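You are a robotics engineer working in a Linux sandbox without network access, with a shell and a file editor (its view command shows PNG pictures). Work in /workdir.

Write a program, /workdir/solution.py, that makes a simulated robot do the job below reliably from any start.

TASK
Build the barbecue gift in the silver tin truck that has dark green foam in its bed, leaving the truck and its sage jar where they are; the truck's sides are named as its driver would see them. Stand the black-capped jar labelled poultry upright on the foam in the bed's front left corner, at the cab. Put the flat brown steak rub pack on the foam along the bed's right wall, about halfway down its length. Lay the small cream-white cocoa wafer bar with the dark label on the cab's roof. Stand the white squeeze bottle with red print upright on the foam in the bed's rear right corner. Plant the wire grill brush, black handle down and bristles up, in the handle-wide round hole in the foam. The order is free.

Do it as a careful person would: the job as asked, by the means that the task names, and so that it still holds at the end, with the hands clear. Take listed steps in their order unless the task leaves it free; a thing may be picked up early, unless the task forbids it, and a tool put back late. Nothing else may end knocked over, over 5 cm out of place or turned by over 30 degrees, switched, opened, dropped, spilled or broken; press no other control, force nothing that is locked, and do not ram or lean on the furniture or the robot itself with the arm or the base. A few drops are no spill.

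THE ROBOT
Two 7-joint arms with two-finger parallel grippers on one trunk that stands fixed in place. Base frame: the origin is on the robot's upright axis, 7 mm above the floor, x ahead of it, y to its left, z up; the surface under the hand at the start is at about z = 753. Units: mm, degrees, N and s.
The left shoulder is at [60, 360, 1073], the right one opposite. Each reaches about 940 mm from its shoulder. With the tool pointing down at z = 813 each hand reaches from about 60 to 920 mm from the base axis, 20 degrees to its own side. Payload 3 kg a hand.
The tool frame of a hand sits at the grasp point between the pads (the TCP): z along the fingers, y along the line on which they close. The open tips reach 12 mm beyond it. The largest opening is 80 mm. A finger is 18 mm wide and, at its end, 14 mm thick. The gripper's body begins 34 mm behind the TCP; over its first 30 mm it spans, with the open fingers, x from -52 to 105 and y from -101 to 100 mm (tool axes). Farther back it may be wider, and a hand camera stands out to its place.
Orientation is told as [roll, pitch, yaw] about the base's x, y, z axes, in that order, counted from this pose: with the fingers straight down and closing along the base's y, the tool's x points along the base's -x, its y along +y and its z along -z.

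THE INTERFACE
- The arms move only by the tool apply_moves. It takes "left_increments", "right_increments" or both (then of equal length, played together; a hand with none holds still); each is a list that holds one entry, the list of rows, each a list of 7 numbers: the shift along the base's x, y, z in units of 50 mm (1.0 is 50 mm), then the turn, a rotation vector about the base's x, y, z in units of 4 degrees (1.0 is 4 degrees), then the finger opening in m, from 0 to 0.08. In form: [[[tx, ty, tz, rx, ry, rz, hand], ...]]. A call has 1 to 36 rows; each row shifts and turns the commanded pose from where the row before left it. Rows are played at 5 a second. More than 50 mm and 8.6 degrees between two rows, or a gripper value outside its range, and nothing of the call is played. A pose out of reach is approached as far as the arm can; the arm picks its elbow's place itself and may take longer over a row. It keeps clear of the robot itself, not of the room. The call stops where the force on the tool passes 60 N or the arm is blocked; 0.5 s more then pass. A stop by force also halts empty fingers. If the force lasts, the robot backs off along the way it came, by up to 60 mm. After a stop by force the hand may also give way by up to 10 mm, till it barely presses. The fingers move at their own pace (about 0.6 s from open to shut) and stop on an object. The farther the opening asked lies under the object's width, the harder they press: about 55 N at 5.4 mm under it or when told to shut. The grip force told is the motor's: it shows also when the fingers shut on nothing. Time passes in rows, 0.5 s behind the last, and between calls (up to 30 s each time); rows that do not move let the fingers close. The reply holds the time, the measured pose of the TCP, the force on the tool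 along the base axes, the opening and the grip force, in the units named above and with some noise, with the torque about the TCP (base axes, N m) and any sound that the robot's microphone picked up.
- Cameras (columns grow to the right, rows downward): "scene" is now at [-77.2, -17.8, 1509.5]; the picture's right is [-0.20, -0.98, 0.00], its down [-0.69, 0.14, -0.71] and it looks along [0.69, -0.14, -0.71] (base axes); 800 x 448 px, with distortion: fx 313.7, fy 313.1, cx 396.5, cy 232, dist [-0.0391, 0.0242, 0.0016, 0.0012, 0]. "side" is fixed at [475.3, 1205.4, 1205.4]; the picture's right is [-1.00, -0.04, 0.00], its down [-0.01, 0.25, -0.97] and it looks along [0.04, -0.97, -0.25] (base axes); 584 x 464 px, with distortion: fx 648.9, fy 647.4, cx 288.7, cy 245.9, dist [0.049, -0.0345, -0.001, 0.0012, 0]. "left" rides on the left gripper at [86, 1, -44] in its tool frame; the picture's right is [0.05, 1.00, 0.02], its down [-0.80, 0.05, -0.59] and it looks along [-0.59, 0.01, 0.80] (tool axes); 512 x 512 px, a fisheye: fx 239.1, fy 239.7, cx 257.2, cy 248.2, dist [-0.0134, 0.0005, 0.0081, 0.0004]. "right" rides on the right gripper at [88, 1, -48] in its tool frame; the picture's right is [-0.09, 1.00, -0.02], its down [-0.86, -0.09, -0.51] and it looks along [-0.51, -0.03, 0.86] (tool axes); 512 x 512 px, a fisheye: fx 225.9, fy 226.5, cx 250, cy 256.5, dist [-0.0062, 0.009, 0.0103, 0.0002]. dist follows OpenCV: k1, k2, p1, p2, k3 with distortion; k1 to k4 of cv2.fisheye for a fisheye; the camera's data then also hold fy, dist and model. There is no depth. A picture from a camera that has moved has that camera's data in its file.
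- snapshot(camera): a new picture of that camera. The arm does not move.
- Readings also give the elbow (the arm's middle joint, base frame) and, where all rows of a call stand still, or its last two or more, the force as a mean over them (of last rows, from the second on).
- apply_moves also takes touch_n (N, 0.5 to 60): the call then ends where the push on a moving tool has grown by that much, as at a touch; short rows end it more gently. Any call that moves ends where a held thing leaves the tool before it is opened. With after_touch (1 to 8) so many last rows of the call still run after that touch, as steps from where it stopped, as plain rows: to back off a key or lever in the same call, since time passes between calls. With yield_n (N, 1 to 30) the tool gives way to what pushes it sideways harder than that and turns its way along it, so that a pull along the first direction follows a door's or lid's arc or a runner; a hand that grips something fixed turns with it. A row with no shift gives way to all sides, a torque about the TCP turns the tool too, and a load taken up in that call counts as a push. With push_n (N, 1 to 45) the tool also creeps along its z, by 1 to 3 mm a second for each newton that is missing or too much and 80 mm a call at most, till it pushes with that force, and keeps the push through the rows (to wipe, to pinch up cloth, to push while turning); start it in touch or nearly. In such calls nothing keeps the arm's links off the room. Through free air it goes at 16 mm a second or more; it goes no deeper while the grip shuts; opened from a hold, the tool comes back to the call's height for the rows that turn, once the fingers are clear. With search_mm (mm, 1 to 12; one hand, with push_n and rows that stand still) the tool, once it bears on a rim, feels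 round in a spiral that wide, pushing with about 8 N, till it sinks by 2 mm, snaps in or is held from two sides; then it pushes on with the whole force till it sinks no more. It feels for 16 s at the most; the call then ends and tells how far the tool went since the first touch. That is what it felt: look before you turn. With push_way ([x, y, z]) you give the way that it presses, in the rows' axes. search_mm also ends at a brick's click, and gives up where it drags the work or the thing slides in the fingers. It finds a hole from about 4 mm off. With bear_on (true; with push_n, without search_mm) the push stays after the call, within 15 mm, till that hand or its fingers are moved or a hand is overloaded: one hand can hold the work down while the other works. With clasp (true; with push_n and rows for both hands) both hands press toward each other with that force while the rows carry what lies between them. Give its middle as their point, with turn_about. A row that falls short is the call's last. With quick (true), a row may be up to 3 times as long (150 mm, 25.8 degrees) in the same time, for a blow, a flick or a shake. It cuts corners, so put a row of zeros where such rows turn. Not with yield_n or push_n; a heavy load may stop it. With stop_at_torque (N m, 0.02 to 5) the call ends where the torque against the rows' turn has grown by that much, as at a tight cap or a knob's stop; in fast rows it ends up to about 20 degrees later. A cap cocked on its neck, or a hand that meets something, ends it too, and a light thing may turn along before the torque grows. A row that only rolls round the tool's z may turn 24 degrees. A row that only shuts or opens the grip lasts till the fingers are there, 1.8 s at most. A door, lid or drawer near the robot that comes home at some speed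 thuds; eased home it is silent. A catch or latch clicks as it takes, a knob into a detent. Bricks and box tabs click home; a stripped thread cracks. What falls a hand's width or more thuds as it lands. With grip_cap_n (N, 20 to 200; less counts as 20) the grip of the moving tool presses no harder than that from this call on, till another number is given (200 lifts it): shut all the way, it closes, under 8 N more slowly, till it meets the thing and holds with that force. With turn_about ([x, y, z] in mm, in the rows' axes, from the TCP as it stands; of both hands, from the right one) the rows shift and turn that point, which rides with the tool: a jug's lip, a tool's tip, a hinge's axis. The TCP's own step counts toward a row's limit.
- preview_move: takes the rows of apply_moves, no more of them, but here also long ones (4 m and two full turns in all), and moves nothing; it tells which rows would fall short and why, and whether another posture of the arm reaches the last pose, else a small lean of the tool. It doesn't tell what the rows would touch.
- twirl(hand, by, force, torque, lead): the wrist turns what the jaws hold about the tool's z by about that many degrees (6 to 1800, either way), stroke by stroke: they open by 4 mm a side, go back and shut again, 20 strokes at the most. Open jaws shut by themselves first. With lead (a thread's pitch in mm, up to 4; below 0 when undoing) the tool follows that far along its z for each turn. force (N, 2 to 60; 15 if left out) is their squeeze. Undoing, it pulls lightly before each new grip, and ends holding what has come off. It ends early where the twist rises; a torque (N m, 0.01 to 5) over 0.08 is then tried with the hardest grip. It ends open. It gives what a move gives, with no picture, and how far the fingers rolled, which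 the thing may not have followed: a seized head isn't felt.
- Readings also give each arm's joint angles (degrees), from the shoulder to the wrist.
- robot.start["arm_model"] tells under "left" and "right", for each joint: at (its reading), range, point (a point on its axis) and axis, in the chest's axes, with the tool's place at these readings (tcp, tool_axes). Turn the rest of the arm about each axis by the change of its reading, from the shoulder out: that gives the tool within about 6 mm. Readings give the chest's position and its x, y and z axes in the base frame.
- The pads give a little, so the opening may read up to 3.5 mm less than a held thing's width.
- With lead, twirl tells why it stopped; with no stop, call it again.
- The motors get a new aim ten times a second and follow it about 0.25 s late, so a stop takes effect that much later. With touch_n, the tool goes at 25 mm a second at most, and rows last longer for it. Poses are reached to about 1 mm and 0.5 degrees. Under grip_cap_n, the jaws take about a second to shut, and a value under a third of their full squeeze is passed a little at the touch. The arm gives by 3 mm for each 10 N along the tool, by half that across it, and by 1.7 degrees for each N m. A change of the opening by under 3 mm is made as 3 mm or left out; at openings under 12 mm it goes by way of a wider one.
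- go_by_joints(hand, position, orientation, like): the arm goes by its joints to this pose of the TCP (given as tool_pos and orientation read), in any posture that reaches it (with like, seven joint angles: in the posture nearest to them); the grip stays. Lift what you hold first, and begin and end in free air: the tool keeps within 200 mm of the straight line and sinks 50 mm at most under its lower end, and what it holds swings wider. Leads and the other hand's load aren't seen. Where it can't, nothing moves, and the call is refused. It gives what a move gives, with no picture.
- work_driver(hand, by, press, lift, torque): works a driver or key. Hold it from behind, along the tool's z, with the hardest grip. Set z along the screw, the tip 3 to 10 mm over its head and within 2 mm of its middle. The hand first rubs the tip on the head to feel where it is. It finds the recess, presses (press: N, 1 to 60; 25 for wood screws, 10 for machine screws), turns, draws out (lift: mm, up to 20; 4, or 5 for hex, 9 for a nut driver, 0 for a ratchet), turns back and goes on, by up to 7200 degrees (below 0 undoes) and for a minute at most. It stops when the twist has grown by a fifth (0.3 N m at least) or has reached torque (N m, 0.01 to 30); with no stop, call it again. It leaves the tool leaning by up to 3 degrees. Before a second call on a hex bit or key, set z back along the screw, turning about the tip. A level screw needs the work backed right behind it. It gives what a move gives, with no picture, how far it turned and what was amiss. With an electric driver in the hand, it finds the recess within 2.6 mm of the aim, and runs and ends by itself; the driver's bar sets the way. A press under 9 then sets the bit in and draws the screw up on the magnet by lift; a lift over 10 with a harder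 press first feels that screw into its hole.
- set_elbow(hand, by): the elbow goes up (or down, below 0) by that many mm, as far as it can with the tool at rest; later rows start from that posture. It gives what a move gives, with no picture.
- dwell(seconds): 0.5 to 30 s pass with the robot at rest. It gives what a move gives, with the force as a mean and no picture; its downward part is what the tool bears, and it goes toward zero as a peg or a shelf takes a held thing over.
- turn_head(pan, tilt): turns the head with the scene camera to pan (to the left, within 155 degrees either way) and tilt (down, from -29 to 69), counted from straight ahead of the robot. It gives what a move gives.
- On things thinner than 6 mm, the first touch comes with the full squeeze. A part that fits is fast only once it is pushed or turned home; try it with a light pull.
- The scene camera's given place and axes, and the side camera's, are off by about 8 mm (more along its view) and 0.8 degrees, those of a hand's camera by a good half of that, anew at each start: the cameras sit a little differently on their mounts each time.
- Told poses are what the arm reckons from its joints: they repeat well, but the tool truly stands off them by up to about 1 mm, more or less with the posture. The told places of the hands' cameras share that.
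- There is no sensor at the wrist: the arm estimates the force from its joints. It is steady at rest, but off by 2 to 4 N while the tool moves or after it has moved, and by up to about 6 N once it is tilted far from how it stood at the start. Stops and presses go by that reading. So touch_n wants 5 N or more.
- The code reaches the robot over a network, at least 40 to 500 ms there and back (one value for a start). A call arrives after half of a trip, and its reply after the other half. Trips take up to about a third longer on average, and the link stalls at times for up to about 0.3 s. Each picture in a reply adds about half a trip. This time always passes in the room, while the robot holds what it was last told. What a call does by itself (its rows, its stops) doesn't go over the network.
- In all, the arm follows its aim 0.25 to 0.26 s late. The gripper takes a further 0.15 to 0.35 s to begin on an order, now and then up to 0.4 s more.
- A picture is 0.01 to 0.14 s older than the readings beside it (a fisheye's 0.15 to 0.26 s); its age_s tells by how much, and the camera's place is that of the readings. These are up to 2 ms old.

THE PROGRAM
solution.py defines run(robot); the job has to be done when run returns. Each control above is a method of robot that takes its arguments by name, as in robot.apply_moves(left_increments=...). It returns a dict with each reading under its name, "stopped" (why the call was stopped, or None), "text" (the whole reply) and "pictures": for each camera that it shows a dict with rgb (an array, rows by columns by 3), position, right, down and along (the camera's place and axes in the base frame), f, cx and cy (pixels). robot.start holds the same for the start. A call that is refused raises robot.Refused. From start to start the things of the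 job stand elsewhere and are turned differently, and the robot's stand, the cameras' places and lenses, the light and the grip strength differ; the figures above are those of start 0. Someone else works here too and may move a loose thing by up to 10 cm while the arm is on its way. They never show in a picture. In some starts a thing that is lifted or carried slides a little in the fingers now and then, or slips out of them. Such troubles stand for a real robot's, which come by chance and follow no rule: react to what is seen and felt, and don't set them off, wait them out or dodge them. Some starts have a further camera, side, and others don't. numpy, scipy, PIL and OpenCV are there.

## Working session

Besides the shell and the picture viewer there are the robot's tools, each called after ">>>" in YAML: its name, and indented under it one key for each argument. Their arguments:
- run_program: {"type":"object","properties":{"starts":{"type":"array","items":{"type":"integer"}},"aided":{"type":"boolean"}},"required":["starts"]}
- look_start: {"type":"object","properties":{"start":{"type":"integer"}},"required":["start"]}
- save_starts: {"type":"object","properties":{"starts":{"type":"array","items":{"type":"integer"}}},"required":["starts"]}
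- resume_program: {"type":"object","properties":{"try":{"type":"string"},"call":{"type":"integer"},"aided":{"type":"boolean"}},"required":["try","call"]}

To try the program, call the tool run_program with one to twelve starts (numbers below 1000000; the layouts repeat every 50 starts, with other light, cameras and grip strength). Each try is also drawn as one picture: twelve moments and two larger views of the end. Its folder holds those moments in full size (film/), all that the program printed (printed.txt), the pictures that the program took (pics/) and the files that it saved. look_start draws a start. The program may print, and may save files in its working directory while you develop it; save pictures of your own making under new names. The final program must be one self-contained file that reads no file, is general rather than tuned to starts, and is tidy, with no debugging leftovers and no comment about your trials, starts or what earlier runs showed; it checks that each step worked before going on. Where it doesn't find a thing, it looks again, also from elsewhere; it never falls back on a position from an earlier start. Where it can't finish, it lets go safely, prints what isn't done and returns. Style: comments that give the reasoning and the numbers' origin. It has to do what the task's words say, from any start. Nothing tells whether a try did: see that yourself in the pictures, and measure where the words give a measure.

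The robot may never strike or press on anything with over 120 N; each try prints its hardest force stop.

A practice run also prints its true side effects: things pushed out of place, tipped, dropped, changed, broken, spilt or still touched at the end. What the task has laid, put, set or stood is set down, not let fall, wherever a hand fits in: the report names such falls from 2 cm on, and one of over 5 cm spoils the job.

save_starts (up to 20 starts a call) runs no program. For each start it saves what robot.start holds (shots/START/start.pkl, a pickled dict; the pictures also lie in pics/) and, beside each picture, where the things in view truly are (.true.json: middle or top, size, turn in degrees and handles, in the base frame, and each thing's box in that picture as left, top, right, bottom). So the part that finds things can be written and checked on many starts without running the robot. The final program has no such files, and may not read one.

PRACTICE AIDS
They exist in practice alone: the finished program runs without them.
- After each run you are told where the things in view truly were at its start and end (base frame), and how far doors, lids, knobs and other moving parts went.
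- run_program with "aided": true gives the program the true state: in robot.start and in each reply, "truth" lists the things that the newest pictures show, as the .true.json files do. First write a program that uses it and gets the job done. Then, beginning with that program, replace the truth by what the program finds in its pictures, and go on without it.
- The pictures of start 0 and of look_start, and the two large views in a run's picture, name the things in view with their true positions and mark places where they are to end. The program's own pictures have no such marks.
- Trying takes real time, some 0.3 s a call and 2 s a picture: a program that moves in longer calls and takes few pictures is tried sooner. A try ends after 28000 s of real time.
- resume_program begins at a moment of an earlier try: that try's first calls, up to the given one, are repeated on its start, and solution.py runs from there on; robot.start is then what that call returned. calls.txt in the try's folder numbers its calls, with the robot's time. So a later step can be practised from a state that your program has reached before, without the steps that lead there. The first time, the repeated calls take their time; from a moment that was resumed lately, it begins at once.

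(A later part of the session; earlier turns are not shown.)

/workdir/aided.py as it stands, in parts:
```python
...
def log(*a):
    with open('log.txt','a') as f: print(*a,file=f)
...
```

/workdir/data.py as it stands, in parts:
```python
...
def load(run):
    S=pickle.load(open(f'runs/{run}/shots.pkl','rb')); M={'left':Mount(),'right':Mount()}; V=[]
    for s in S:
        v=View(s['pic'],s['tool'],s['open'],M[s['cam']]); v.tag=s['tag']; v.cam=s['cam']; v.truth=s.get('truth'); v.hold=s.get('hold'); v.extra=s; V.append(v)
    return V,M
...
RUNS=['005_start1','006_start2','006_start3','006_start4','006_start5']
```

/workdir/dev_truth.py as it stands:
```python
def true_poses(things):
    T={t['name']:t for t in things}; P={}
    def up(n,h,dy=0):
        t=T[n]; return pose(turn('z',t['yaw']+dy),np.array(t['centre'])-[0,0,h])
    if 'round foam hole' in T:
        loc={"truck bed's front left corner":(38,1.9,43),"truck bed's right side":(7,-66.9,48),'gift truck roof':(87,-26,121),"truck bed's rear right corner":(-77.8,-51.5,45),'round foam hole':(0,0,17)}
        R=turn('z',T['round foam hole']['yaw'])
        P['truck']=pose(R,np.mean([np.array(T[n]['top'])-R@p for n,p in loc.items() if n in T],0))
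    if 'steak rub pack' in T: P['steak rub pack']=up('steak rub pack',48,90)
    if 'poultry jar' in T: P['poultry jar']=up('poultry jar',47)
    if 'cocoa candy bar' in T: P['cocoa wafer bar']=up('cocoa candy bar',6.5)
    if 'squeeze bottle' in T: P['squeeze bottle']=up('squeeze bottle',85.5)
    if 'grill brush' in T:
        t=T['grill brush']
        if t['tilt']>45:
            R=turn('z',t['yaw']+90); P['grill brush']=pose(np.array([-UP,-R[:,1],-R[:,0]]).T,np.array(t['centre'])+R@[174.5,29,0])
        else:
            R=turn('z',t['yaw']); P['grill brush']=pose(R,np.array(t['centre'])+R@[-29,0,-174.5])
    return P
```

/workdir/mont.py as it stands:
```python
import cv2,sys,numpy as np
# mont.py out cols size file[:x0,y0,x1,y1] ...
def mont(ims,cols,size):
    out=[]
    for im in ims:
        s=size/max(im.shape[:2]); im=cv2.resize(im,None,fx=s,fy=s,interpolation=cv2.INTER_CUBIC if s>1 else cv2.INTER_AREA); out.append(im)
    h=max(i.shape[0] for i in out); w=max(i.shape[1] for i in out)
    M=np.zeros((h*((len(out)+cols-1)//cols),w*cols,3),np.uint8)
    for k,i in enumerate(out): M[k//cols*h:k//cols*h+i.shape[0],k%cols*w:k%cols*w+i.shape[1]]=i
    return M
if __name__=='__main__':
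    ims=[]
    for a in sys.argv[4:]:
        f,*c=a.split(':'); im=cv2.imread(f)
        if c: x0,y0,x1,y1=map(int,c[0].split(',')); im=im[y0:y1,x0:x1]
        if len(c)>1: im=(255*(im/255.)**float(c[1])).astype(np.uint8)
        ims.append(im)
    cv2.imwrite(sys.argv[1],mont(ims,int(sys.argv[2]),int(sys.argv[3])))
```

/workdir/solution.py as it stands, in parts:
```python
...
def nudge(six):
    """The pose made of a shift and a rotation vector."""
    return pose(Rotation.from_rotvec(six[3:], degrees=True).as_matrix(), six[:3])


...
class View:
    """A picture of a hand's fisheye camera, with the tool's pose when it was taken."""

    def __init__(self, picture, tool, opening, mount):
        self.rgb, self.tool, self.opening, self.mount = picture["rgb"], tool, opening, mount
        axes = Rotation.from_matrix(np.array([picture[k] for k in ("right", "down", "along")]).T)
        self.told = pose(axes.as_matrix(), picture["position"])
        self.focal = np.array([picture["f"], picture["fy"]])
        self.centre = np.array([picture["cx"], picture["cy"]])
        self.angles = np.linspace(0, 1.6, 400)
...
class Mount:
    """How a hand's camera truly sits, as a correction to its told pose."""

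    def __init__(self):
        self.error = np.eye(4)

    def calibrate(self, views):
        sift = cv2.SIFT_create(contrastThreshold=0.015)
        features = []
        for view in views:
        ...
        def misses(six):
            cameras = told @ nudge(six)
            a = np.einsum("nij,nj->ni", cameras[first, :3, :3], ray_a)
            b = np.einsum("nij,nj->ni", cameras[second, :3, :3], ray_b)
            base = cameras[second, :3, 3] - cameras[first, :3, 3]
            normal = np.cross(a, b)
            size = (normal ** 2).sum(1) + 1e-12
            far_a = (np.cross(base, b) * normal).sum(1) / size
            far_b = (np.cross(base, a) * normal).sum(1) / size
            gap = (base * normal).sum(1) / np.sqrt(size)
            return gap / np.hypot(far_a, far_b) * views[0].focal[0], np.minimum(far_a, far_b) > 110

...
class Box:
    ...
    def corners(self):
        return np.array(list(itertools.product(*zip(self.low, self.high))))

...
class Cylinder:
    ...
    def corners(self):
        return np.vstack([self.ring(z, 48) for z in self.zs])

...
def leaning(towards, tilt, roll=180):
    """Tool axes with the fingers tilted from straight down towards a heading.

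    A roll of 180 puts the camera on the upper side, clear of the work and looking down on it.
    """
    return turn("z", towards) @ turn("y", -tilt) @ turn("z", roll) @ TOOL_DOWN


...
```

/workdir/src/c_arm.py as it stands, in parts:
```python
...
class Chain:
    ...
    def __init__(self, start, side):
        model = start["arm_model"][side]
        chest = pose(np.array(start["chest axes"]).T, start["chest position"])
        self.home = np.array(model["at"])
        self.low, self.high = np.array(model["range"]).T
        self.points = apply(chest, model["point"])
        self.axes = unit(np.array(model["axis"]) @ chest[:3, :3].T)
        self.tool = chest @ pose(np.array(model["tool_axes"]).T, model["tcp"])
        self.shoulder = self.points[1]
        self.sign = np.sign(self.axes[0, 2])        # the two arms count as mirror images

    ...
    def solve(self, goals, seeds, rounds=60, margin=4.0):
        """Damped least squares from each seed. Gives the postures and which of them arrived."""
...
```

View /workdir/v/a.png

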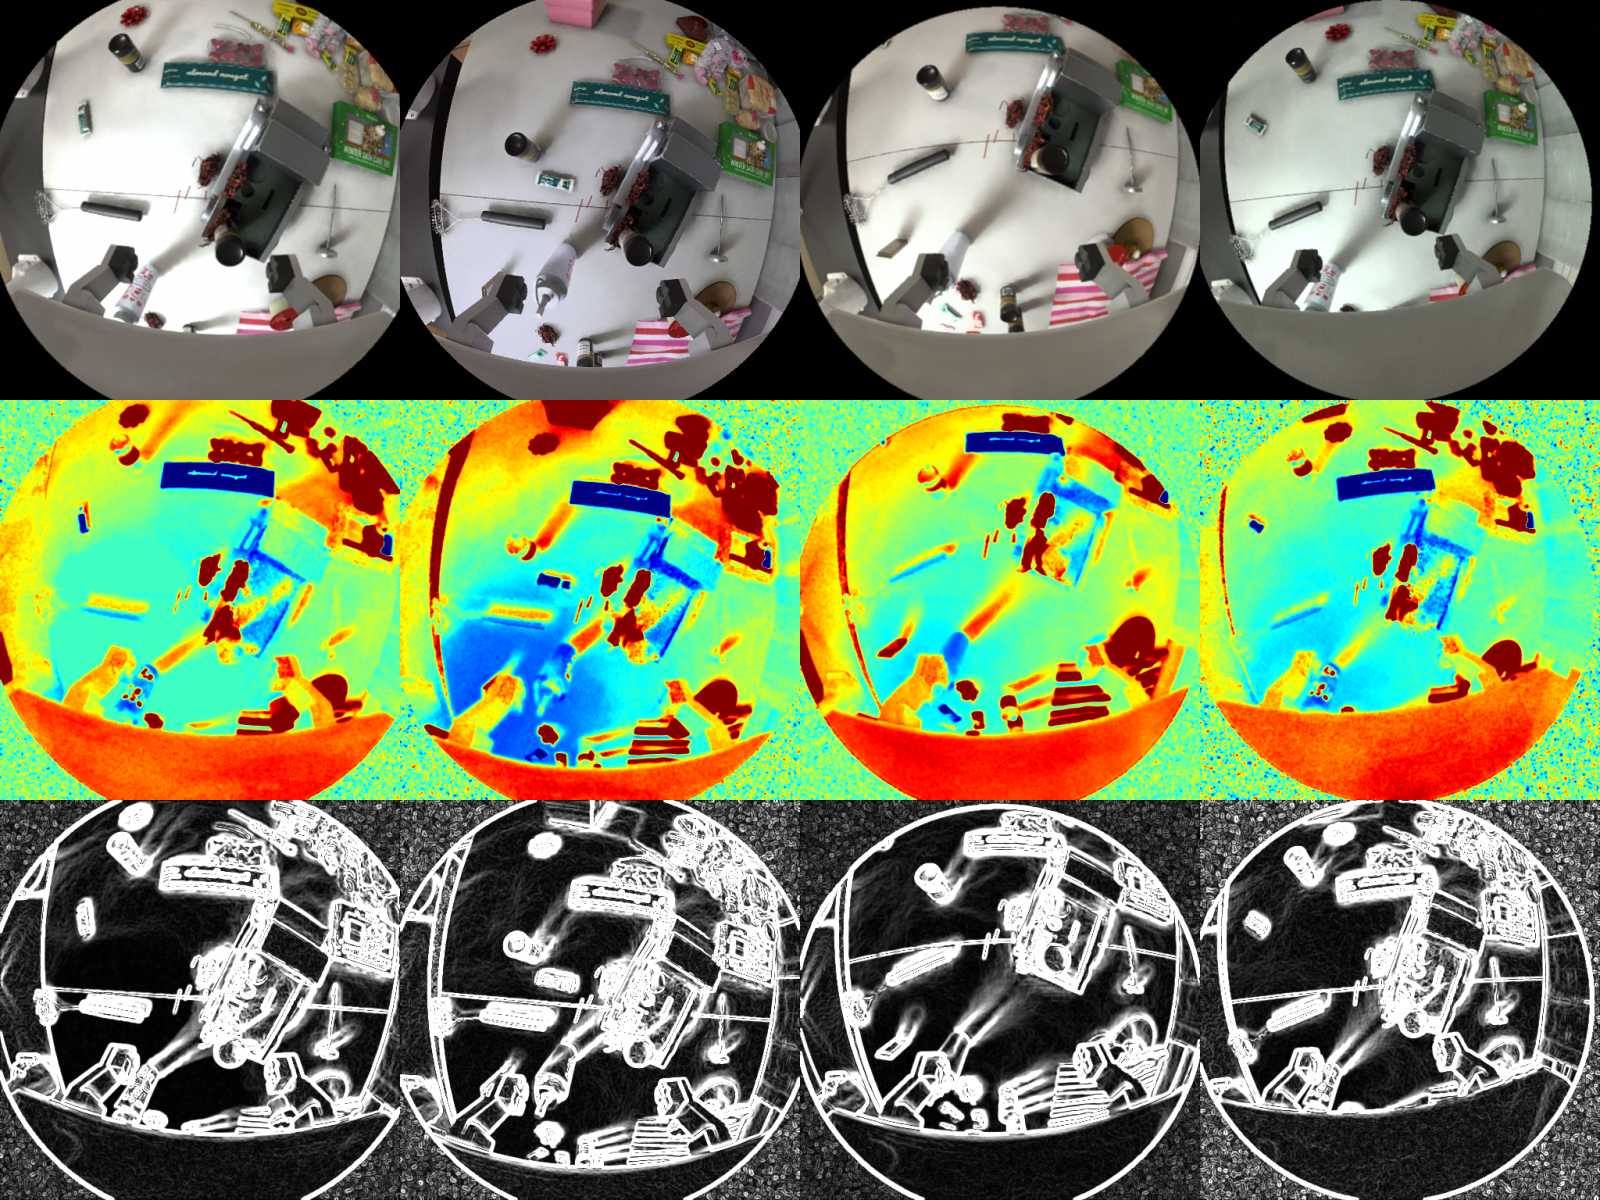

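```bash
cd /workdir; cat > src/a_camera.py <<'E'
import functools
import itertools

import cv2
import numpy as np
from scipy import ndimage, optimize
from scipy.spatial.transform import Rotation

UP = np.array([0.0, 0.0, 1.0])
TOOL_DOWN = np.diag([-1.0, 1.0, -1.0])      # the tool's axes at orientation [0, 0, 0]


# ----------------------------------------------------------------------------------------------
# Poses (4 x 4 matrices) and solids; mm and degrees throughout
# ----------------------------------------------------------------------------------------------

def turn(axis, angle):
    return Rotation.from_euler(axis, angle, degrees=True).as_matrix()


def pose(axes=np.eye(3), place=(0, 0, 0)):
    result = np.eye(4)
    result[:3, :3], result[:3, 3] = axes, place
    return result


def nudge(six):
    """The pose made of a shift and a rotation vector."""
    return pose(Rotation.from_rotvec(six[3:], degrees=True).as_matrix(), six[:3])


def shifted(frame, by):
    return pose(frame[:3, :3], frame[:3, 3] + by)


def apply(frame, points):
    return np.asarray(points, float) @ frame[:3, :3].T + frame[:3, 3]


def inverse(frame):
    return pose(frame[:3, :3].T, -frame[:3, :3].T @ frame[:3, 3])


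def unit(vectors):
    return vectors / (np.linalg.norm(vectors, axis=-1, keepdims=True) + 1e-12)


def heading(vector):
    return np.degrees(np.arctan2(vector[1], vector[0]))


def angle_between(a, b):
    return np.degrees(np.arccos(np.clip(unit(a) @ unit(b), -1, 1)))


def lattice(xs, ys, zs):
    return np.array(list(itertools.product(xs, ys, zs)), float)


def loop(points):
    """The segments of a closed line."""
    return np.stack([points, np.roll(points, -1, 0)], 1)


def leaning(towards, tilt):
    """Tool axes with the fingers tilted from straight down towards a heading.

    The camera is put on the upper side, where it is clear of the work and looks down on it.
    """
    return turn("z", towards) @ turn("y", -tilt) @ turn("z", 180) @ TOOL_DOWN


class Box:
    def __init__(self, xs, ys, zs):
        self.low, self.high = np.array([xs, ys, zs], float).T
        self.corners = lattice(xs, ys, zs)

    def distance(self, points):
        over = np.maximum(self.low - points, points - self.high)
        return np.linalg.norm(np.maximum(over, 0), axis=-1) + np.minimum(over.max(-1), 0)

    def span(self, eye, rays):
        """Where rays enter and leave it, in multiples of their length; a miss leaves before it enters."""
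        a, b = (self.low - eye) / (rays + 1e-12), (self.high - eye) / (rays + 1e-12)
        return np.minimum(a, b).max(-1), np.maximum(a, b).min(-1)

    def skin(self, pitch=14):
        points = lattice(*[np.linspace(a, b, int((b - a) / pitch) + 2) for a, b in zip(self.low, self.high)])
        return points[self.distance(points) > -0.1]


class Cylinder:
    def __init__(self, radius, zs, at=(0, 0)):
        self.radius, self.zs, self.at = radius, zs, np.array(at, float)
        self.corners = np.vstack([self.ring(z, 48) for z in zs])

    def ring(self, z, count):
        angles = np.linspace(0, 2 * np.pi, count, endpoint=False)
        return np.c_[self.at + self.radius * np.c_[np.cos(angles), np.sin(angles)], np.full(count, z)]

    def distance(self, points):
        out = np.linalg.norm(points[..., :2] - self.at, axis=-1) - self.radius
        over = np.maximum(self.zs[0] - points[..., 2], points[..., 2] - self.zs[1])
        return np.hypot(np.maximum(out, 0), np.maximum(over, 0)) + np.minimum(np.maximum(out, over), 0)

    def span(self, eye, rays):
        offset, flat = eye[:2] - self.at, (rays[..., :2] ** 2).sum(-1) + 1e-12
        middle = -(rays[..., :2] @ offset) / flat
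        square = middle ** 2 - (offset @ offset - self.radius ** 2) / flat
        half = np.sign(square) * np.sqrt(np.abs(square))
        a, b = ((z - eye[2]) / (rays[..., 2] + 1e-12) for z in self.zs)
        return np.maximum(middle - half, np.minimum(a, b)), np.minimum(middle + half, np.maximum(a, b))

    def skin(self, pitch=14):
        heights = np.linspace(*self.zs, int(np.ptp(self.zs) / pitch) + 2)
        return np.vstack([self.ring(z, int(6.3 * self.radius / pitch) + 3) for z in heights])


def hidden(solids, eye, points):
    """Which points have over 2 mm of a solid between them and the eye."""
    rays = points - eye
    result = np.zeros(points.shape[:-1], bool)
    for solid in solids:
        near, far = solid.span(eye, rays)
        result |= (np.minimum(far, 1) - np.maximum(near, 0)) * np.linalg.norm(rays, axis=-1) > 2
    return result


# ----------------------------------------------------------------------------------------------
# Cameras
# ----------------------------------------------------------------------------------------------

def sample(image, pixels, how=cv2.INTER_LINEAR):
    """The image's values at a two-dimensional array of pixels; zero outside."""
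    return cv2.remap(image, pixels.astype(np.float32), None, how)


class View:
    """A picture of a hand's fisheye camera, with the tool's pose when it was taken."""

    def __init__(self, picture, tool, opening, mount):
        self.rgb, self.tool, self.opening, self.mount = picture["rgb"], tool, opening, mount
        axes = Rotation.from_matrix(np.array([picture[k] for k in ("right", "down", "along")]).T)
        self.told = pose(axes.as_matrix(), picture["position"])
        self.focal = np.array([picture["f"], picture["fy"]])
        self.centre = np.array([picture["cx"], picture["cy"]])
        self.angles = np.linspace(0, 1.5, 400)
        self.radii = self.angles * np.polyval([*picture["dist"][::-1], 1], self.angles ** 2)

    @property
    def camera(self):
        return self.told @ self.mount.error

    @property
    def eye(self):
        return self.camera[:3, 3]

    def project(self, points):
        local = apply(inverse(self.camera), points)
        off_axis = np.hypot(local[..., 0], local[..., 1]) + 1e-9
        radius = np.interp(np.arctan2(off_axis, local[..., 2]), self.angles, self.radii)
        return local[..., :2] * (radius / off_axis)[..., None] * self.focal + self.centre

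    def local_rays(self, pixels):
        flat = (np.asarray(pixels, float) - self.centre) / self.focal
        angle = np.interp(np.linalg.norm(flat, axis=-1), self.radii, self.angles)[..., None]
        return np.concatenate([unit(flat) * np.sin(angle), np.cos(angle)], -1)

    @functools.cached_property
    def open_sight(self):
        """1 where a pixel shows the room; 0 outside the lens's circle and on the hand itself."""
        height, width = self.rgb.shape[:2]
        pixels = np.stack(np.meshgrid(np.arange(0.5, width, 2), np.arange(0.5, height, 2)), -1)
        camera = inverse(self.tool) @ self.camera
        hand = [Box((-20, 20), (-110, 110), (-110, -33))]
        for side in (-1, 1):
            for ys, zs in (((-1.5, 15.5), (-11, 13)), ((6, 22), (-17, -7)), ((8, 28), (-36, -15))):
                hand.append(Box((-11, 11), sorted(side * (self.opening / 2 + y) for y in ys), zs))
        own = hidden(hand, camera[:3, 3], apply(camera, 300 * self.local_rays(pixels)))
        radius = np.linalg.norm(pixels - self.centre, axis=-1)
        circle = np.percentile(radius[cv2.blur(self.rgb, (5, 5))[::2, ::2, 1] > 40], 99.7)
        return cv2.resize((~own & (radius < circle - 6)).astype(np.float32), (width, height))

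    @functools.cached_property
    def white(self):
        """The table's colour: it fills most of the brighter part of every picture."""
        pixels = cv2.blur(self.rgb, (3, 3))[self.open_sight > 0.5][::7].astype(np.float32)
        light = pixels[pixels.sum(1) >= np.percentile(pixels.sum(1), 45)]
        unclipped = light[light.max(1) < 248]
        return np.median(unclipped if len(unclipped) > 300 else light, 0)

    @functools.cached_property
    def shades(self):
        """The picture for finding edges. The root evens out the contrast of dark and light ones."""
        return np.sqrt(cv2.GaussianBlur(self.rgb / self.white, (0, 0), 0.7) + 0.03)

    @functools.cached_property
    def kinds(self):
        """Masks of the kinds of surface that tell the things apart.

        Brightness counts against the table nearby and hue as log ratios against its white, so that
        neither the light nor a camera's cast matters. The table's hue stays within about 0.15.
        """
        colour = cv2.GaussianBlur(self.rgb / self.white, (0, 0), 1.0)
        grey = colour.mean(2)
        nearby = cv2.morphologyEx(cv2.blur(grey, (7, 7)), cv2.MORPH_CLOSE, np.ones((81, 81)))
        light = grey / np.clip(cv2.blur(nearby, (31, 31)), 0.7, None)
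        red, green, blue = np.moveaxis(np.log(colour + 0.05), 2, 0)
        warm, yellow = red - green, green - blue
        tint = np.hypot(warm, yellow)
        grain = cv2.blur(np.abs(grey - cv2.GaussianBlur(grey, (0, 0), 2.5)), (7, 7))
        masks = {
            "table": (light > 0.62) & (tint < 0.2),
            "dark": (light < 0.48) & (tint < 0.3),
            "tin": (light < 0.8) & (tint < 0.2),
            "teal": (light < 0.66) & (warm < -0.17) & (np.abs(yellow) < 0.22),
            "brown": (light < 0.95) & (warm > 0.07) & (yellow > np.maximum(0.1, 0.4 * warm)),
            "wiry": (grain > 0.025) & (tint < 0.2),
            "gaudy": tint > 0.3,
        }
        return {name: mask * self.open_sight for name, mask in masks.items()}

    @functools.cached_property
    def edge_ways(self):
        """For each of 8 directions, where a sharp edge across it lies within 2 pixels."""
        grey = cv2.GaussianBlur(self.shades.mean(2), (0, 0), 1.0)
        dx, dy = cv2.Sobel(grey, -1, 1, 0) / 8, cv2.Sobel(grey, -1, 0, 1) / 8
        slope, way = np.hypot(dx, dy), np.arctan2(dy, dx)
        sharp = (slope > 0.005) & (slope > 1.25 * cv2.blur(slope, (9, 9)))      # shadows are soft
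        return np.array([cv2.dilate((sharp & (np.abs(np.cos(way - k * np.pi / 8)) > 0.96)).astype(np.uint8),
                                    np.ones((3, 3))) for k in range(8)])

    @functools.cached_property
    def features(self):
        grey = (255 * (cv2.cvtColor(self.rgb, cv2.COLOR_RGB2GRAY) / 255) ** 0.7).astype(np.uint8)
        keys, descriptors = cv2.SIFT_create(contrastThreshold=0.015).detectAndCompute(grey, None)
        # OpenCV's SIFT doubles the picture first, which shifts its points by a quarter pixel.
        return self.local_rays(np.array([key.pt for key in keys]) - 0.25), descriptors


class Mount:
    """How a hand's camera truly sits, as a correction to its told pose."""

    def __init__(self):
        self.error = np.eye(4)

    def calibrate(self, views):
        """Finds the correction under which the rays to the same spot from two pictures meet."""
        pairs = []
        for (i, a), (j, b) in itertools.combinations(enumerate(views), 2):
            if np.linalg.norm(a.eye - b.eye) > 30:
                pairs += [(i, j, a.features[0][best.queryIdx], b.features[0][best.trainIdx])
                          for best, second in cv2.BFMatcher().knnMatch(a.features[1], b.features[1], k=2)
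                          if best.distance < 0.8 * second.distance]
        first, second, ray_a, ray_b = (np.array(column) for column in zip(*pairs))
        told = np.array([view.told for view in views])

        def misses(unknowns):
            sixes = unknowns.reshape(-1, 6)
            cameras = told @ np.array([nudge(sixes[0] + own) for own in sixes[1:]])
            a = np.einsum("nij,nj->ni", cameras[first, :3, :3], ray_a)
            b = np.einsum("nij,nj->ni", cameras[second, :3, :3], ray_b)
            base = cameras[second, :3, 3] - cameras[first, :3, 3]
            normal = np.cross(a, b)
            size = (normal ** 2).sum(1) + 1e-12
            far = np.array([(np.cross(base, ray) * normal).sum(1) / size for ray in (b, a)])
            slant = np.hypot(*[np.linalg.norm(np.cross(base, ray), axis=1) for ray in (a, b)])
            return (base * normal).sum(1) / slant * views[0].focal[0], far.min(0) > 110

        # The mount is off by some 5 mm and half a degree, each told pose by a tenth of that.
        spread = np.r_[[5, 5, 7, 0.5, 0.5, 0.5], np.tile(POSE_SPREAD, len(views))]
        unknowns = np.zeros(len(spread))
        for gate in (10, 3, 1.2):       # pixels
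            miss, beyond_hand = misses(unknowns)
            keep = beyond_hand & (np.abs(miss) < gate)
            unknowns = optimize.least_squares(
                lambda x: np.r_[np.arctan(misses(x)[0][keep] * 2 / gate) * gate / 2, 0.5 * x / spread],
                unknowns, x_scale=spread, max_nfev=8).x
        self.error = nudge(unknowns[:6])
        self.info=(keep.sum(), np.std(misses(unknowns)[0][keep]).round(2), unknowns[:6].round(2))
POSE_SPREAD=np.array([0.4,0.4,0.4,0.05,0.05,0.05])
E
cat > src/b_things.py <<'E'
from a_camera import *
# ----------------------------------------------------------------------------------------------
# The things. Each has its own frame: z up as it is to stand, the origin in the middle of its foot.
# All sizes are measured on the things themselves.
# ----------------------------------------------------------------------------------------------

FOAM, RIM, ROOF = 48, 70, 121       # the truck's levels over the table


def grips(height, tilts, short=0.0):
    """Tool poses in a thing's frame: closing along its y, `short` before its axis."""
    return [pose(leaning(0, tilt), (-short, 0, height)) for tilt in tilts]


def lying(half_thickness):
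    """The pose of a thing that has fallen on its +x side."""
    return pose(turn("y", 90), (0, 0, half_thickness))


class Thing:
    name = ""
    solids = []             # its shape, for keeping clear of it
    outlined = 1            # so many of the solids have the very outline that pictures show
    is_round = False
    is_dark = True          # darker than the table, so its outline is known to be light outside
    middle = (0, 0, 0)
    rests = [pose()]        # the ways in which it may rest on the table
    marks = {}              # kind of surface: points where it shows; "free": points just outside it
    width = 0               # between the fingers
    squeeze = 200           # the grip's cap, in N
    grips = []              # the best first
    goal = pose()           # in the truck's frame

    def __init__(self, where=None):
        self.pose = where

    @property
    def place(self):
        return apply(self.pose, self.middle)

    def distance(self, points):
        local = apply(inverse(self.pose), points)
        return np.min([solid.distance(local) for solid in self.solids], 0)

    def hides(self, eye, points):
        return hidden(self.solids[:self.outlined], *(apply(inverse(self.pose), p) for p in (eye, points)))

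    def skin(self):
        return np.vstack([solid.skin() for solid in self.solids])

    def spins(self):
        """The turns about its own z under which its shape is the same."""
        return [pose(turn("z", angle)) for angle in range(0, 360, 15 if self.is_round else 180)]

    def outline(self, eye):
        """Points on its outline as seen from the eye, and the outline's direction there."""
        solids = self.solids[:self.outlined]
        parts = []
        for solid in solids:
            ahead = unit(solid.corners.mean(0) - eye)
            across = unit(np.cross(ahead, [0.6, 0.7, 0.1]))
            flat = (solid.corners - eye) @ np.array([across, np.cross(ahead, across), ahead]).T
            hull = cv2.convexHull((1000 * flat[:, :2] / flat[:, 2:]).astype(np.float32), returnPoints=False)
            dots = dotted(loop(solid.corners[hull[:, 0]]))
            parts.append(dots[~hidden([s for s in solids if s is not solid], eye, dots[:, 0])])
        return np.vstack(parts)


def dotted(segments, pitch=2.5):
    """Pairs of a point and a direction along segments."""
    dots = []
    for start, end in np.asarray(segments, float):
        count = max(1, round(np.linalg.norm(end - start) / pitch))
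        dots += [(start + (k + 0.5) / count * (end - start), unit(end - start)) for k in range(count)]
    return np.array(dots)


def rectangle(xs, ys, z):
    return loop(lattice(xs, ys, [z])[[0, 1, 3, 2]])


class Truck(Thing):
    """The origin is under the round hole; x points to the cab and y to the driver's left."""
    name = "truck"
    solids = [Box((-112, 165), (-100, 48), (0, FOAM - 1)),                          # chassis and foam
              Box((62, 112), (-82, 30), (0, ROOF)), Box((112, 165), (-80, 28), (0, 90)),    # cab, hood
              Box((-110, 62), (-94, -82), (0, RIM)), Box((-110, -108), (-82, 30), (0, RIM)),
              Box((-110, 62), (26, 48), (0, 80)),                                   # left wall with tufts
              Cylinder(22, (FOAM, 147), (-83, 2))]                                  # the sage jar
    outlined = len(solids)
    is_dark = False
    marks = {"dark": np.vstack([lattice((-95, -50, 0, 50), (-70, -40, -10), [FOAM + 8]), [[-83, 2, 136]] * 3]),
             "tin": np.vstack([lattice((72, 102), (-70, -26, 18), [112]), lattice([140], (-50, 0), [56])]),
             "free": np.vstack([lattice([-130], (-70, -26, 18), [56]), lattice((-90, -20, 50), [-115], [56]),
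                                lattice((-90, -30), [-80], [112]), lattice([87], (-105, 55), [112])])}
    lines = {
        "roof rear": [[(62.5, -78, ROOF), (62.5, 26, ROOF)]], "roof front": [[(112, -78, ROOF), (112, 26, ROOF)]],
        "roof left": [[(66, 30, ROOF), (108, 30, ROOF)]], "roof right": [[(66, -82, ROOF), (108, -82, ROOF)]],
        "right in": [[(-104, -82, RIM), (56, -82, RIM)]], "right out": [[(-104, -93, RIM + 4), (56, -93, RIM + 4)]],
        "tail": [[(-108, -78, RIM), (-108, 20, RIM)]],
        "slot a": [[(-17, -40, FOAM), (20, -40, FOAM)]], "slot b": [[(-17, -48, FOAM), (20, -48, FOAM)]],
        "slot c": [[(-19.5, -46.5, FOAM), (-19.5, -41.5, FOAM)]], "slot d": [[(22.5, -46.5, FOAM), (22.5, -41.5, FOAM)]],
        "slot e": [[(-28, 0, FOAM), (-28, 16, FOAM)]],
        "hole": loop(Cylinder(12.7, (0, 0)).ring(FOAM, 32))}

    def outline(self, eye):
        dots = dotted(np.vstack(list(self.lines.values())))
        return dots[~hidden(self.solids, eye, dots[:, 0] + UP)]


class Bar(Thing):
    name = "cocoa wafer bar"
    solids = [Box((-34, 34), (-12, 12), (2, 12)), Box((-42.5, 42.5), (-14, 14), (6, 7))]
    outlined = 2
    is_dark = False
    middle = (0, 0, 6)
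    marks = {"teal": lattice((-28, -20, 0, 20, 28), (-4, 4), [12]),
             "free": np.vstack([lattice((-30, 0, 30), (-20, 20), [12]), lattice((-48, 48), (-6, 6), [12])])}
    width = 28
    squeeze = 20
    grips = grips(16, (15, 25, 35))
    goal = pose(turn("z", -90), (88, -28, ROOF))


class Pack(Thing):
    name = "steak rub pack"
    solids = [Box((-6, 6), (-20, 20), (0, 85)), Box((-1.5, 1.5), (-20, 20), (80, 96))]
    outlined = 2
    middle = (0, 0, 48)
    rests = [pose(), lying(6)]
    marks = {"brown": np.vstack([lattice([0], (-14, 0, 14), (44, 60, 76, 88)), lattice([0], (-17, 17), [20])]),
             "free": np.vstack([lattice((-15, 15), (-12, 12), [76]), lattice([0], (-28, 28), (20, 76)),
                                lattice([0], (-10, 10), [108])])}
    width = 40
    squeeze = 20
    grips = grips(77, (25, 32, 40, 15)) + grips(72, (75, 85), 10)
    goal = pose(turn("z", -90), (-12, -69, FOAM))


class Jar(Thing):
    name = "poultry jar"
    solids = [Cylinder(22, (79, 98)), Cylinder(21, (1, 74))]
    outlined = 2
    is_round = True
    middle = (0, 0, 50)
    rests = [pose(), lying(21.5)]
    marks = {"dark": np.vstack([Cylinder(15, (0, 0)).ring(88, 8), [[0, 0, 88], [0, 0, 12]]]),
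             "free": np.vstack([Cylinder(32, (0, 0)).ring(88, 8), Cylinder(34, (0, 0)).ring(44, 4), [[0, 0, 120]]])}
    width = 44
    grips = grips(88, (20, 30)) + grips(96, (20, 30, 40)) + grips(89, (70, 80))
    goal = pose(place=(38, 2, 43))


class Bottle(Thing):
    name = "squeeze bottle"
    solids = [Cylinder(26.5, (2, 153)), Cylinder(19, (158, 180)), Cylinder(4.5, (180, 216))]
    outlined = 3
    is_round = True
    is_dark = False
    middle = (0, 0, 80)
    rests = [pose(), lying(26.5)]
    width = 53
    squeeze = 30
    grips = grips(140, (63, 68, 75, 85), 2)
    goal = pose(place=(-77.8, -51.5, 45))


class Brush(Thing):
    name = "grill brush"
    solids = [Cylinder(12.7, (0, 160)), Box((-3, 3), (-28, 28), (160, 260)), Box((-12, 12), (-80, 80), (260, 350))]
    is_round = True
    middle = (0, 0, 80)
    rests = [lying(13)]
    marks = {"dark": lattice([0], (-5, 5), np.linspace(8, 152, 7)),
             "wiry": lattice([0], (-10, 10), (305, 325)),
             "free": np.vstack([lattice([0], (-22, 22), (20, 80, 140, 185)), lattice([0], (-5, 5), [-12])])}
    width = 25
    grips = grips(149, (73, 78), 3.5)
    goal = pose(place=(0, 0, 17))
E
cat > src/e_sight.py <<'E'
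from d_plan import *
# ----------------------------------------------------------------------------------------------
# Finding things
# ----------------------------------------------------------------------------------------------

def edges_near(view, thing, where, reach, screens, light_outside):
    """Pairs points of the thing's outline with the strongest edge within `reach` pixels of each.

    Gives the points (in the thing's frame), the outline's normals, the edges' pixels and weights.
    """
    dots = thing.outline(apply(inverse(where), view.eye))
    points = apply(where, dots[:, 0])
    pixels = view.project(points)
    shown = sample(view.open_sight, pixels[None])[0] > 0.99
    for screen in screens:
        shown &= ~screen.hides(view.eye, points)
    along = view.project(apply(where, dots[:, 0] + dots[:, 1])) - pixels
    scale = np.linalg.norm(along, axis=1)       # pixels to a mm of outline
    along = unit(along)
    normal = np.c_[along[:, 1], -along[:, 0]]
    steps = np.arange(-reach - 1, reach + 1.1, 0.5)
    across = pixels[:, None] + steps[:, None] * normal[:, None]
    profile = np.mean([sample(view.shades, across + k * along[:, None]) for k in (-1.5, 0, 1.5)], 0)
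    slope = np.gradient(profile, 0.5, axis=1)
    strength = ndimage.gaussian_filter1d(np.sqrt((slope ** 2).mean(2)), 1.0, axis=1)
    if light_outside:
        strength *= np.where(slope.sum(2) > 0, 1, 0.2)
    before, here, after = strength[:, :-2], strength[:, 1:-1], strength[:, 2:]
    peaks = here * (here >= before) * (here > after) * (sample(view.open_sight, across)[:, 1:-1] > 0.99)
    best = np.arange(len(dots)), np.argmax(np.sqrt(peaks) * np.exp(-0.7 * (steps[1:-1] / reach) ** 2), 1)
    bend = np.minimum(before[best] - 2 * here[best] + after[best], -1e-9)
    offset = steps[1:-1][best[1]] + np.clip(0.25 * (before[best] - after[best]) / bend, -0.25, 0.25)
    # The grain's slopes stay under about 0.004; one of 0.015 is an edge beyond doubt.
    sure = np.clip((peaks[best] - 0.004) / 0.011, 0, 1)
    columns = dots[:, 0], normal, pixels + offset[:, None] * normal, sure, np.minimum(scale, 1.5)
    return [column[shown] for column in columns]


def fit(thing, where, views, spread, screens=(), pivot=None, reaches=(7, 5, 3, 2, 2), on_table=True):
    """Moves a pose till the thing's outline lies on the pictures' edges.

    `spread` is how far it may shift along and turn about the axes of `pivot` (by default the
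    base's, at the thing's middle). Gives the pose and the share of the outline that has an edge.
    """
    pivot = pose(place=apply(where, thing.middle)) if pivot is None else pivot
    spread, start, change = np.array(spread, float), inverse(pivot) @ where, np.zeros(6)
    for reach in reaches:
        found = [edges_near(view, thing, where, reach, screens, on_table and thing.is_dark) for view in views]
        sure, length = (np.concatenate([columns[k] for columns in found]) for k in (3, 4))
        if length.sum() < 12:
            return where, 0.0

        def misses(x):
            trial = pivot @ nudge(x * spread) @ start
            return np.concatenate([((view.project(apply(trial, points)) - edges) * normals).sum(1)
                                   for view, (points, normals, edges, _, _) in zip(views, found)])

        miss = misses(change)
        effect = np.array([misses(change + 0.01 * step) - miss for step in np.eye(6)]).T / 0.01
        for _ in range(6):
            weight = sure * length / (1 + (3 * miss / reach) ** 2) ** 2
            step = -np.linalg.solve((effect.T * weight) @ effect + np.eye(6), (effect.T * weight) @ miss + change)
            change, miss = change + step, miss + effect @ step
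        where = pivot @ nudge(change * spread) @ start
    return where, float((np.sqrt(sure) * length * (np.abs(miss) < 1.3)).sum() / length.sum())


class Survey:
    """What several pictures agree on, level by level over the table."""
    PITCH = 4.0

    def __init__(self, views, table, xs=(130, 1080), ys=(-650, 720)):
        self.views, self.table = views, table
        self.grid = np.stack(np.meshgrid(np.arange(*xs, self.PITCH), np.arange(*ys, self.PITCH),
                                         [table], indexing="ij"), -1)[:, :, 0]
        self.levels = {}

    def level(self, height):
        """For each kind of surface, the share of the pictures that show it at each point."""
        height = self.PITCH * round(height / self.PITCH)
        if height not in self.levels:
            count, sums = 0, {}
            for view in self.views:
                pixels = view.project(self.grid + height * UP)
                count = count + sample(view.open_sight, pixels)
                for kind, mask in view.kinds.items():
                    sums[kind] = sums.get(kind, 0) + sample(mask, pixels)
            shares = {kind: total / np.maximum(count, 2) for kind, total in sums.items()}
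            shares["free"] = np.minimum(1, 2.5 * shares["table"])       # a point in the air is hidden from some
            self.levels[height] = shares
        return self.levels[height]

    def score_marks(self, thing, attitude):
        """How well the thing's marks fit at each point of the grid."""
        score = 1.0
        for kind, marks in thing.marks.items():
            marks = apply(attitude, marks)
            score = score * np.mean([np.roll(self.level(z)[kind], np.round([-x / self.PITCH, -y / self.PITCH]).astype(int), (0, 1))
                                     for x, y, z in marks[marks[:, 2] > 0]], 0)
        return score

    def score_flanks(self, thing, attitude):
        """For a cylinder of the table's own colour: how much of its two flanks shows as an edge."""
        body = thing.solids[0]
        axis = apply(attitude, lattice([0], [0], np.linspace(body.zs[0] + 12, body.zs[1] - 8, 6)))
        inside = self.level(axis[3, 2])
        likely = np.maximum(inside["table"], inside["tin"]) - inside["dark"] > 0.35
        centres = self.grid[likely][:, None] + axis
        hits, count = 0, 0
        for view in self.views:
            across = body.radius * unit(np.cross(centres[:, :1] - view.eye, attitude[:3, 2]))
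            for flank in (centres + across, centres - across):
                pixels = view.project(flank)
                run = pixels[:, -1] - pixels[:, 0]
                way = np.round(np.arctan2(run[:, 0], -run[:, 1]) * 8 / np.pi).astype(int) % 8
                columns, rows = np.moveaxis(np.clip(np.round(pixels).astype(int), 0, min(view.rgb.shape[:2]) - 1), 2, 0)
                weight = view.open_sight[rows, columns] * np.minimum(1, np.linalg.norm(run, axis=1) / 50)[:, None]
                hits = hits + (view.edge_ways[way[:, None], rows, columns] * weight).sum(1)
                count = count + weight.sum(1)
        score = np.zeros(likely.shape, np.float32)
        score[likely] = hits / (count + 8)
        return score

    def guesses(self, thing, rests, count):
        """The likeliest poses, at least 30 mm apart for each way to rest, with their scores."""
        result = []
        for rest in rests:
            rest = shifted(rest, apply(rest, thing.middle) * [-1, -1, 0])
            yaws = [0] if thing.is_round and rest[2, 2] > 0.9 else np.arange(0, 360, 5)
            attitudes = [pose(turn("z", yaw)) @ rest for yaw in yaws]
            scores = np.array([(self.score_marks if thing.marks else self.score_flanks)(thing, a) for a in attitudes])
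            scores = ndimage.uniform_filter(scores, (3, 1, 1), mode="wrap")
            best = cv2.GaussianBlur(scores.max(0), (0, 0), 0.6)
            for _ in range(count):
                at = np.unravel_index(best.argmax(), best.shape)
                result.append((float(best[at]), shifted(attitudes[scores[:, at[0], at[1]].argmax()], self.grid[at])))
                best[np.linalg.norm(self.grid - self.grid[at], axis=-1) < 30] = 0
        return sorted(result, key=lambda guess: -guess[0])
E
cat > t7.py <<'E'
from data import *
for r in RUNS:
    V,M=load(r); t0=time.time(); P=true_poses(V[0].truth)
    for h in M: M[h].calibrate([v for v in V[:8] if v.cam==h]); print(r,h,M[h].info)
    sv=Survey(V[:8],760.)
    for T in (Truck,Bar,Pack,Jar,Bottle,Brush):
        t=T(); o=[]
        for sc,w in sv.guesses(t,t.rests[:1],5 if T is Jar else 3):
            w2,q=fit(t,w,V[:8],(10,10,10 if T is Truck else 0,0,0,10))
            d=apply(w2,t.middle)-apply(P[t.name],t.middle)
            o.append('%.2f %.2f %s'%(sc,q,d.round(1) if np.linalg.norm(d)<20 else w2[:2,3].round()))
            if T is Truck and len(o)==1: z=w2[2,3]; o[0]+=' %.1f'%(heading(w2[:3,0])-heading(P['truck'][:3,0]))
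        if T is Truck: sv=Survey(V[:8],z)
        print('  ',t.name[:7],' | '.join(o),'%.0fs'%(time.time()-t0))
E
python3 t7.py | sed 's/  */ /g'
```

```text
005_start1 left (np.int64(435), np.float64(0.41), array([-0.76, 2.58, -4.32, -0.27, -0.22, 0.07]))
005_start1 right (np.int64(168), np.float64(0.44), array([ 6.18, -1.41, -3.15, -0.05, -0.22, 0.04]))
 truck 0.83 0.65 [ 0.6 1.4 -1. ] -0.2 | 0.73 0.38 [ 2.4 -15.8 -0.9] | 0.65 0.35 [760. -19.] 2s
 cocoa w 0.68 0.63 [592. 211.] | 0.67 0.44 [568. 232.] | 0.63 0.65 [660. 209.] 3s
 steak r 0.62 0.23 [1059. 335.] | 0.60 0.29 [956. 259.] | 0.57 0.34 [1009. 248.] 4s
 poultry 0.90 0.71 [-0. 0.5 -1. ] | 0.79 0.65 [ 646. -506.] | 0.78 0.76 [ 620. -422.] | 0.64 0.22 [ 324. -320.] | 0.59 0.14 [239. 345.] 4s
 squeeze 0.48 0.58 [-0.1 1.5 -0.5] | 0.33 0.41 [1081. -375.] | 0.29 0.36 [1024. -452.] 5s
 grill b 0.77 0.67 [-1. -2.8 -1. ] | 0.49 0.40 [540. -70.] | 0.45 0.42 [ 173. -398.] 6s
006_start2 left (np.int64(569), np.float64(0.43), array([-2.5 , -0.15, -2.52, -0.1 , 0.12, -0.18]))
006_start2 right (np.int64(118), np.float64(0.41), array([-0.81, -2.71, 2.68, -0.01, -0.28, -0.36]))
 truck 0.83 0.49 [-0.3 -1.1 0.3] 5.8 | 0.71 0.52 [775. 46.] | 0.60 0.20 [ 172. -211.] 2s
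 cocoa w 0.70 0.49 [614. 266.] | 0.62 0.46 [643. 269.] | 0.57 0.75 [706. 243.] 3s
 steak r 0.78 0.23 [232. 469.] | 0.70 0.28 [210. 470.] | 0.61 0.33 [1005. 294.] 3s
 poultry 0.86 0.64 [1. 1.4 0.3] | 0.80 0.64 [ 677. -460.] | 0.74 0.66 [ 649. -389.] | 0.62 0.20 [ 155. -264.] | 0.56 0.40 [761. -82.] 4s
 squeeze 0.66 0.69 [-0.5 -0.1 -0.2] | 0.35 0.39 [ 957. -467.] | 0.33 0.39 [ 986. -466.] 5s
 grill b 0.73 0.81 [-1.1 -3.1 0.3] | 0.51 0.67 [519. -37.] | 0.50 0.53 [212. -73.] 5s
006_start3 left (np.int64(285), np.float64(0.43), array([ 0.7 , 3.86, 0.13, -0.59, 0.25, -0.44]))
006_start3 right (np.int64(67), np.float64(0.41), array([ 0.22, -2.84, -1.04, 0.46, 0.29, 0.02]))
 truck 0.82 0.52 [ 0.2 -1.1 -1.5] 0.7 | 0.62 0.45 [776. 143.] | 0.57 0.38 [ 165. -206.] 2s
 cocoa w 0.70 0.47 [625. 354.] | 0.62 0.49 [795. 349.] | 0.61 0.45 [653. 351.] 3s
 steak r 0.62 0.73 [ 0.2 -1.2 -1.5] | 0.58 0.18 [219. 473.] | 0.53 0.18 [250. 468.] 3s
 poultry 0.83 0.69 [ 1.3 -1.1 -1.5] | 0.78 0.60 [ 678. -363.] | 0.75 0.65 [ 662. -284.] | 0.62 0.14 [789. 690.] | 0.58 0.30 [765. 6.] 4s
 squeeze 0.62 0.69 [ 0.2 -1.3 -2. ] | 0.29 0.31 [ 498. -119.] | 0.28 0.31 [ 606. -132.] 5s
 grill b 0.79 0.84 [ 3.6 -2.8 -1.5] | 0.60 0.77 [-15.9 -8. -1.5] | 0.43 0.28 [ 664. -215.] 5s
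006_start4 left (np.int64(520), np.float64(0.39), array([ 4.28, 4.57, -13.18, -0.19, -0.16, 0.04]))
006_start4 right (np.int64(130), np.float64(0.46), array([-1.62, -3.1 , -1.66, 0.16, 0.32, -0.18]))
 truck 0.86 0.56 [ 8.3 -6. -4.4] 3.0 | 0.62 0.37 [744. 9.] | 0.62 0.27 [787. 646.] 2s
 cocoa w 0.74 0.48 [620. 248.] | 0.67 0.54 [787. 264.] | 0.66 0.76 [698. 238.] 3s
 steak r 0.61 0.41 [1065. 330.] | 0.56 0.38 [ 957. -217.] | 0.55 0.33 [960. 301.] 4s
 poultry 0.86 0.68 [ 1.4 -0.3 -4.4] | 0.82 0.67 [ 661. -377.] | 0.73 0.61 [ 661. -451.] | 0.63 0.28 [ 142. -272.] | 0.56 0.18 [246. 327.] 4s
 squeeze 0.55 0.64 [ 1.7 0.2 -3.9] | 0.35 0.48 [1052. -458.] | 0.33 0.26 [ 527. -247.] 5s
 grill b 0.82 0.89 [ 3.7 -2.8 -3.4] | 0.57 0.77 [552. -18.] | 0.53 0.56 [673. 711.] 6s
006_start5 left (np.int64(517), np.float64(0.44), array([-2.03, 1.01, -4.1 , -0.48, 0.24, -0.05]))
006_start5 right (np.int64(70), np.float64(0.7), array([ 0.75, 1.03, 1.5 , 0.05, -0.09, -0.18]))
 truck 0.81 0.58 [-1.3 -0.6 -2.5] 0.8 | 0.67 0.26 [ 198. -225.] | 0.67 0.45 [793. 94.] 2s
 cocoa w 0.68 0.49 [650. 271.] | 0.67 0.48 [819. 305.] | 0.60 0.74 [736. 273.] 3s
 steak r 0.53 0.23 [260. 463.] | 0.53 0.15 [253. 434.] | 0.52 0.40 [1031. 330.] 3s
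 poultry 0.81 0.59 [-1.5 0.2 -2.5] | 0.81 0.62 [ 708. -412.] | 0.71 0.66 [ 687. -343.] | 0.57 0.12 [159. -67.] | 0.57 0.39 [795. -36.] 4s
 squeeze 0.62 0.67 [-0.2 -0.1 -2. ] | 0.36 0.28 [ 563. -181.] | 0.31 0.24 [ 567. -245.] 5s
 grill b 0.72 0.90 [-0.9 -2.4 -1.5] | 0.54 0.38 [553. -0.] | 0.47 0.46 [606. -13.] 5s
```

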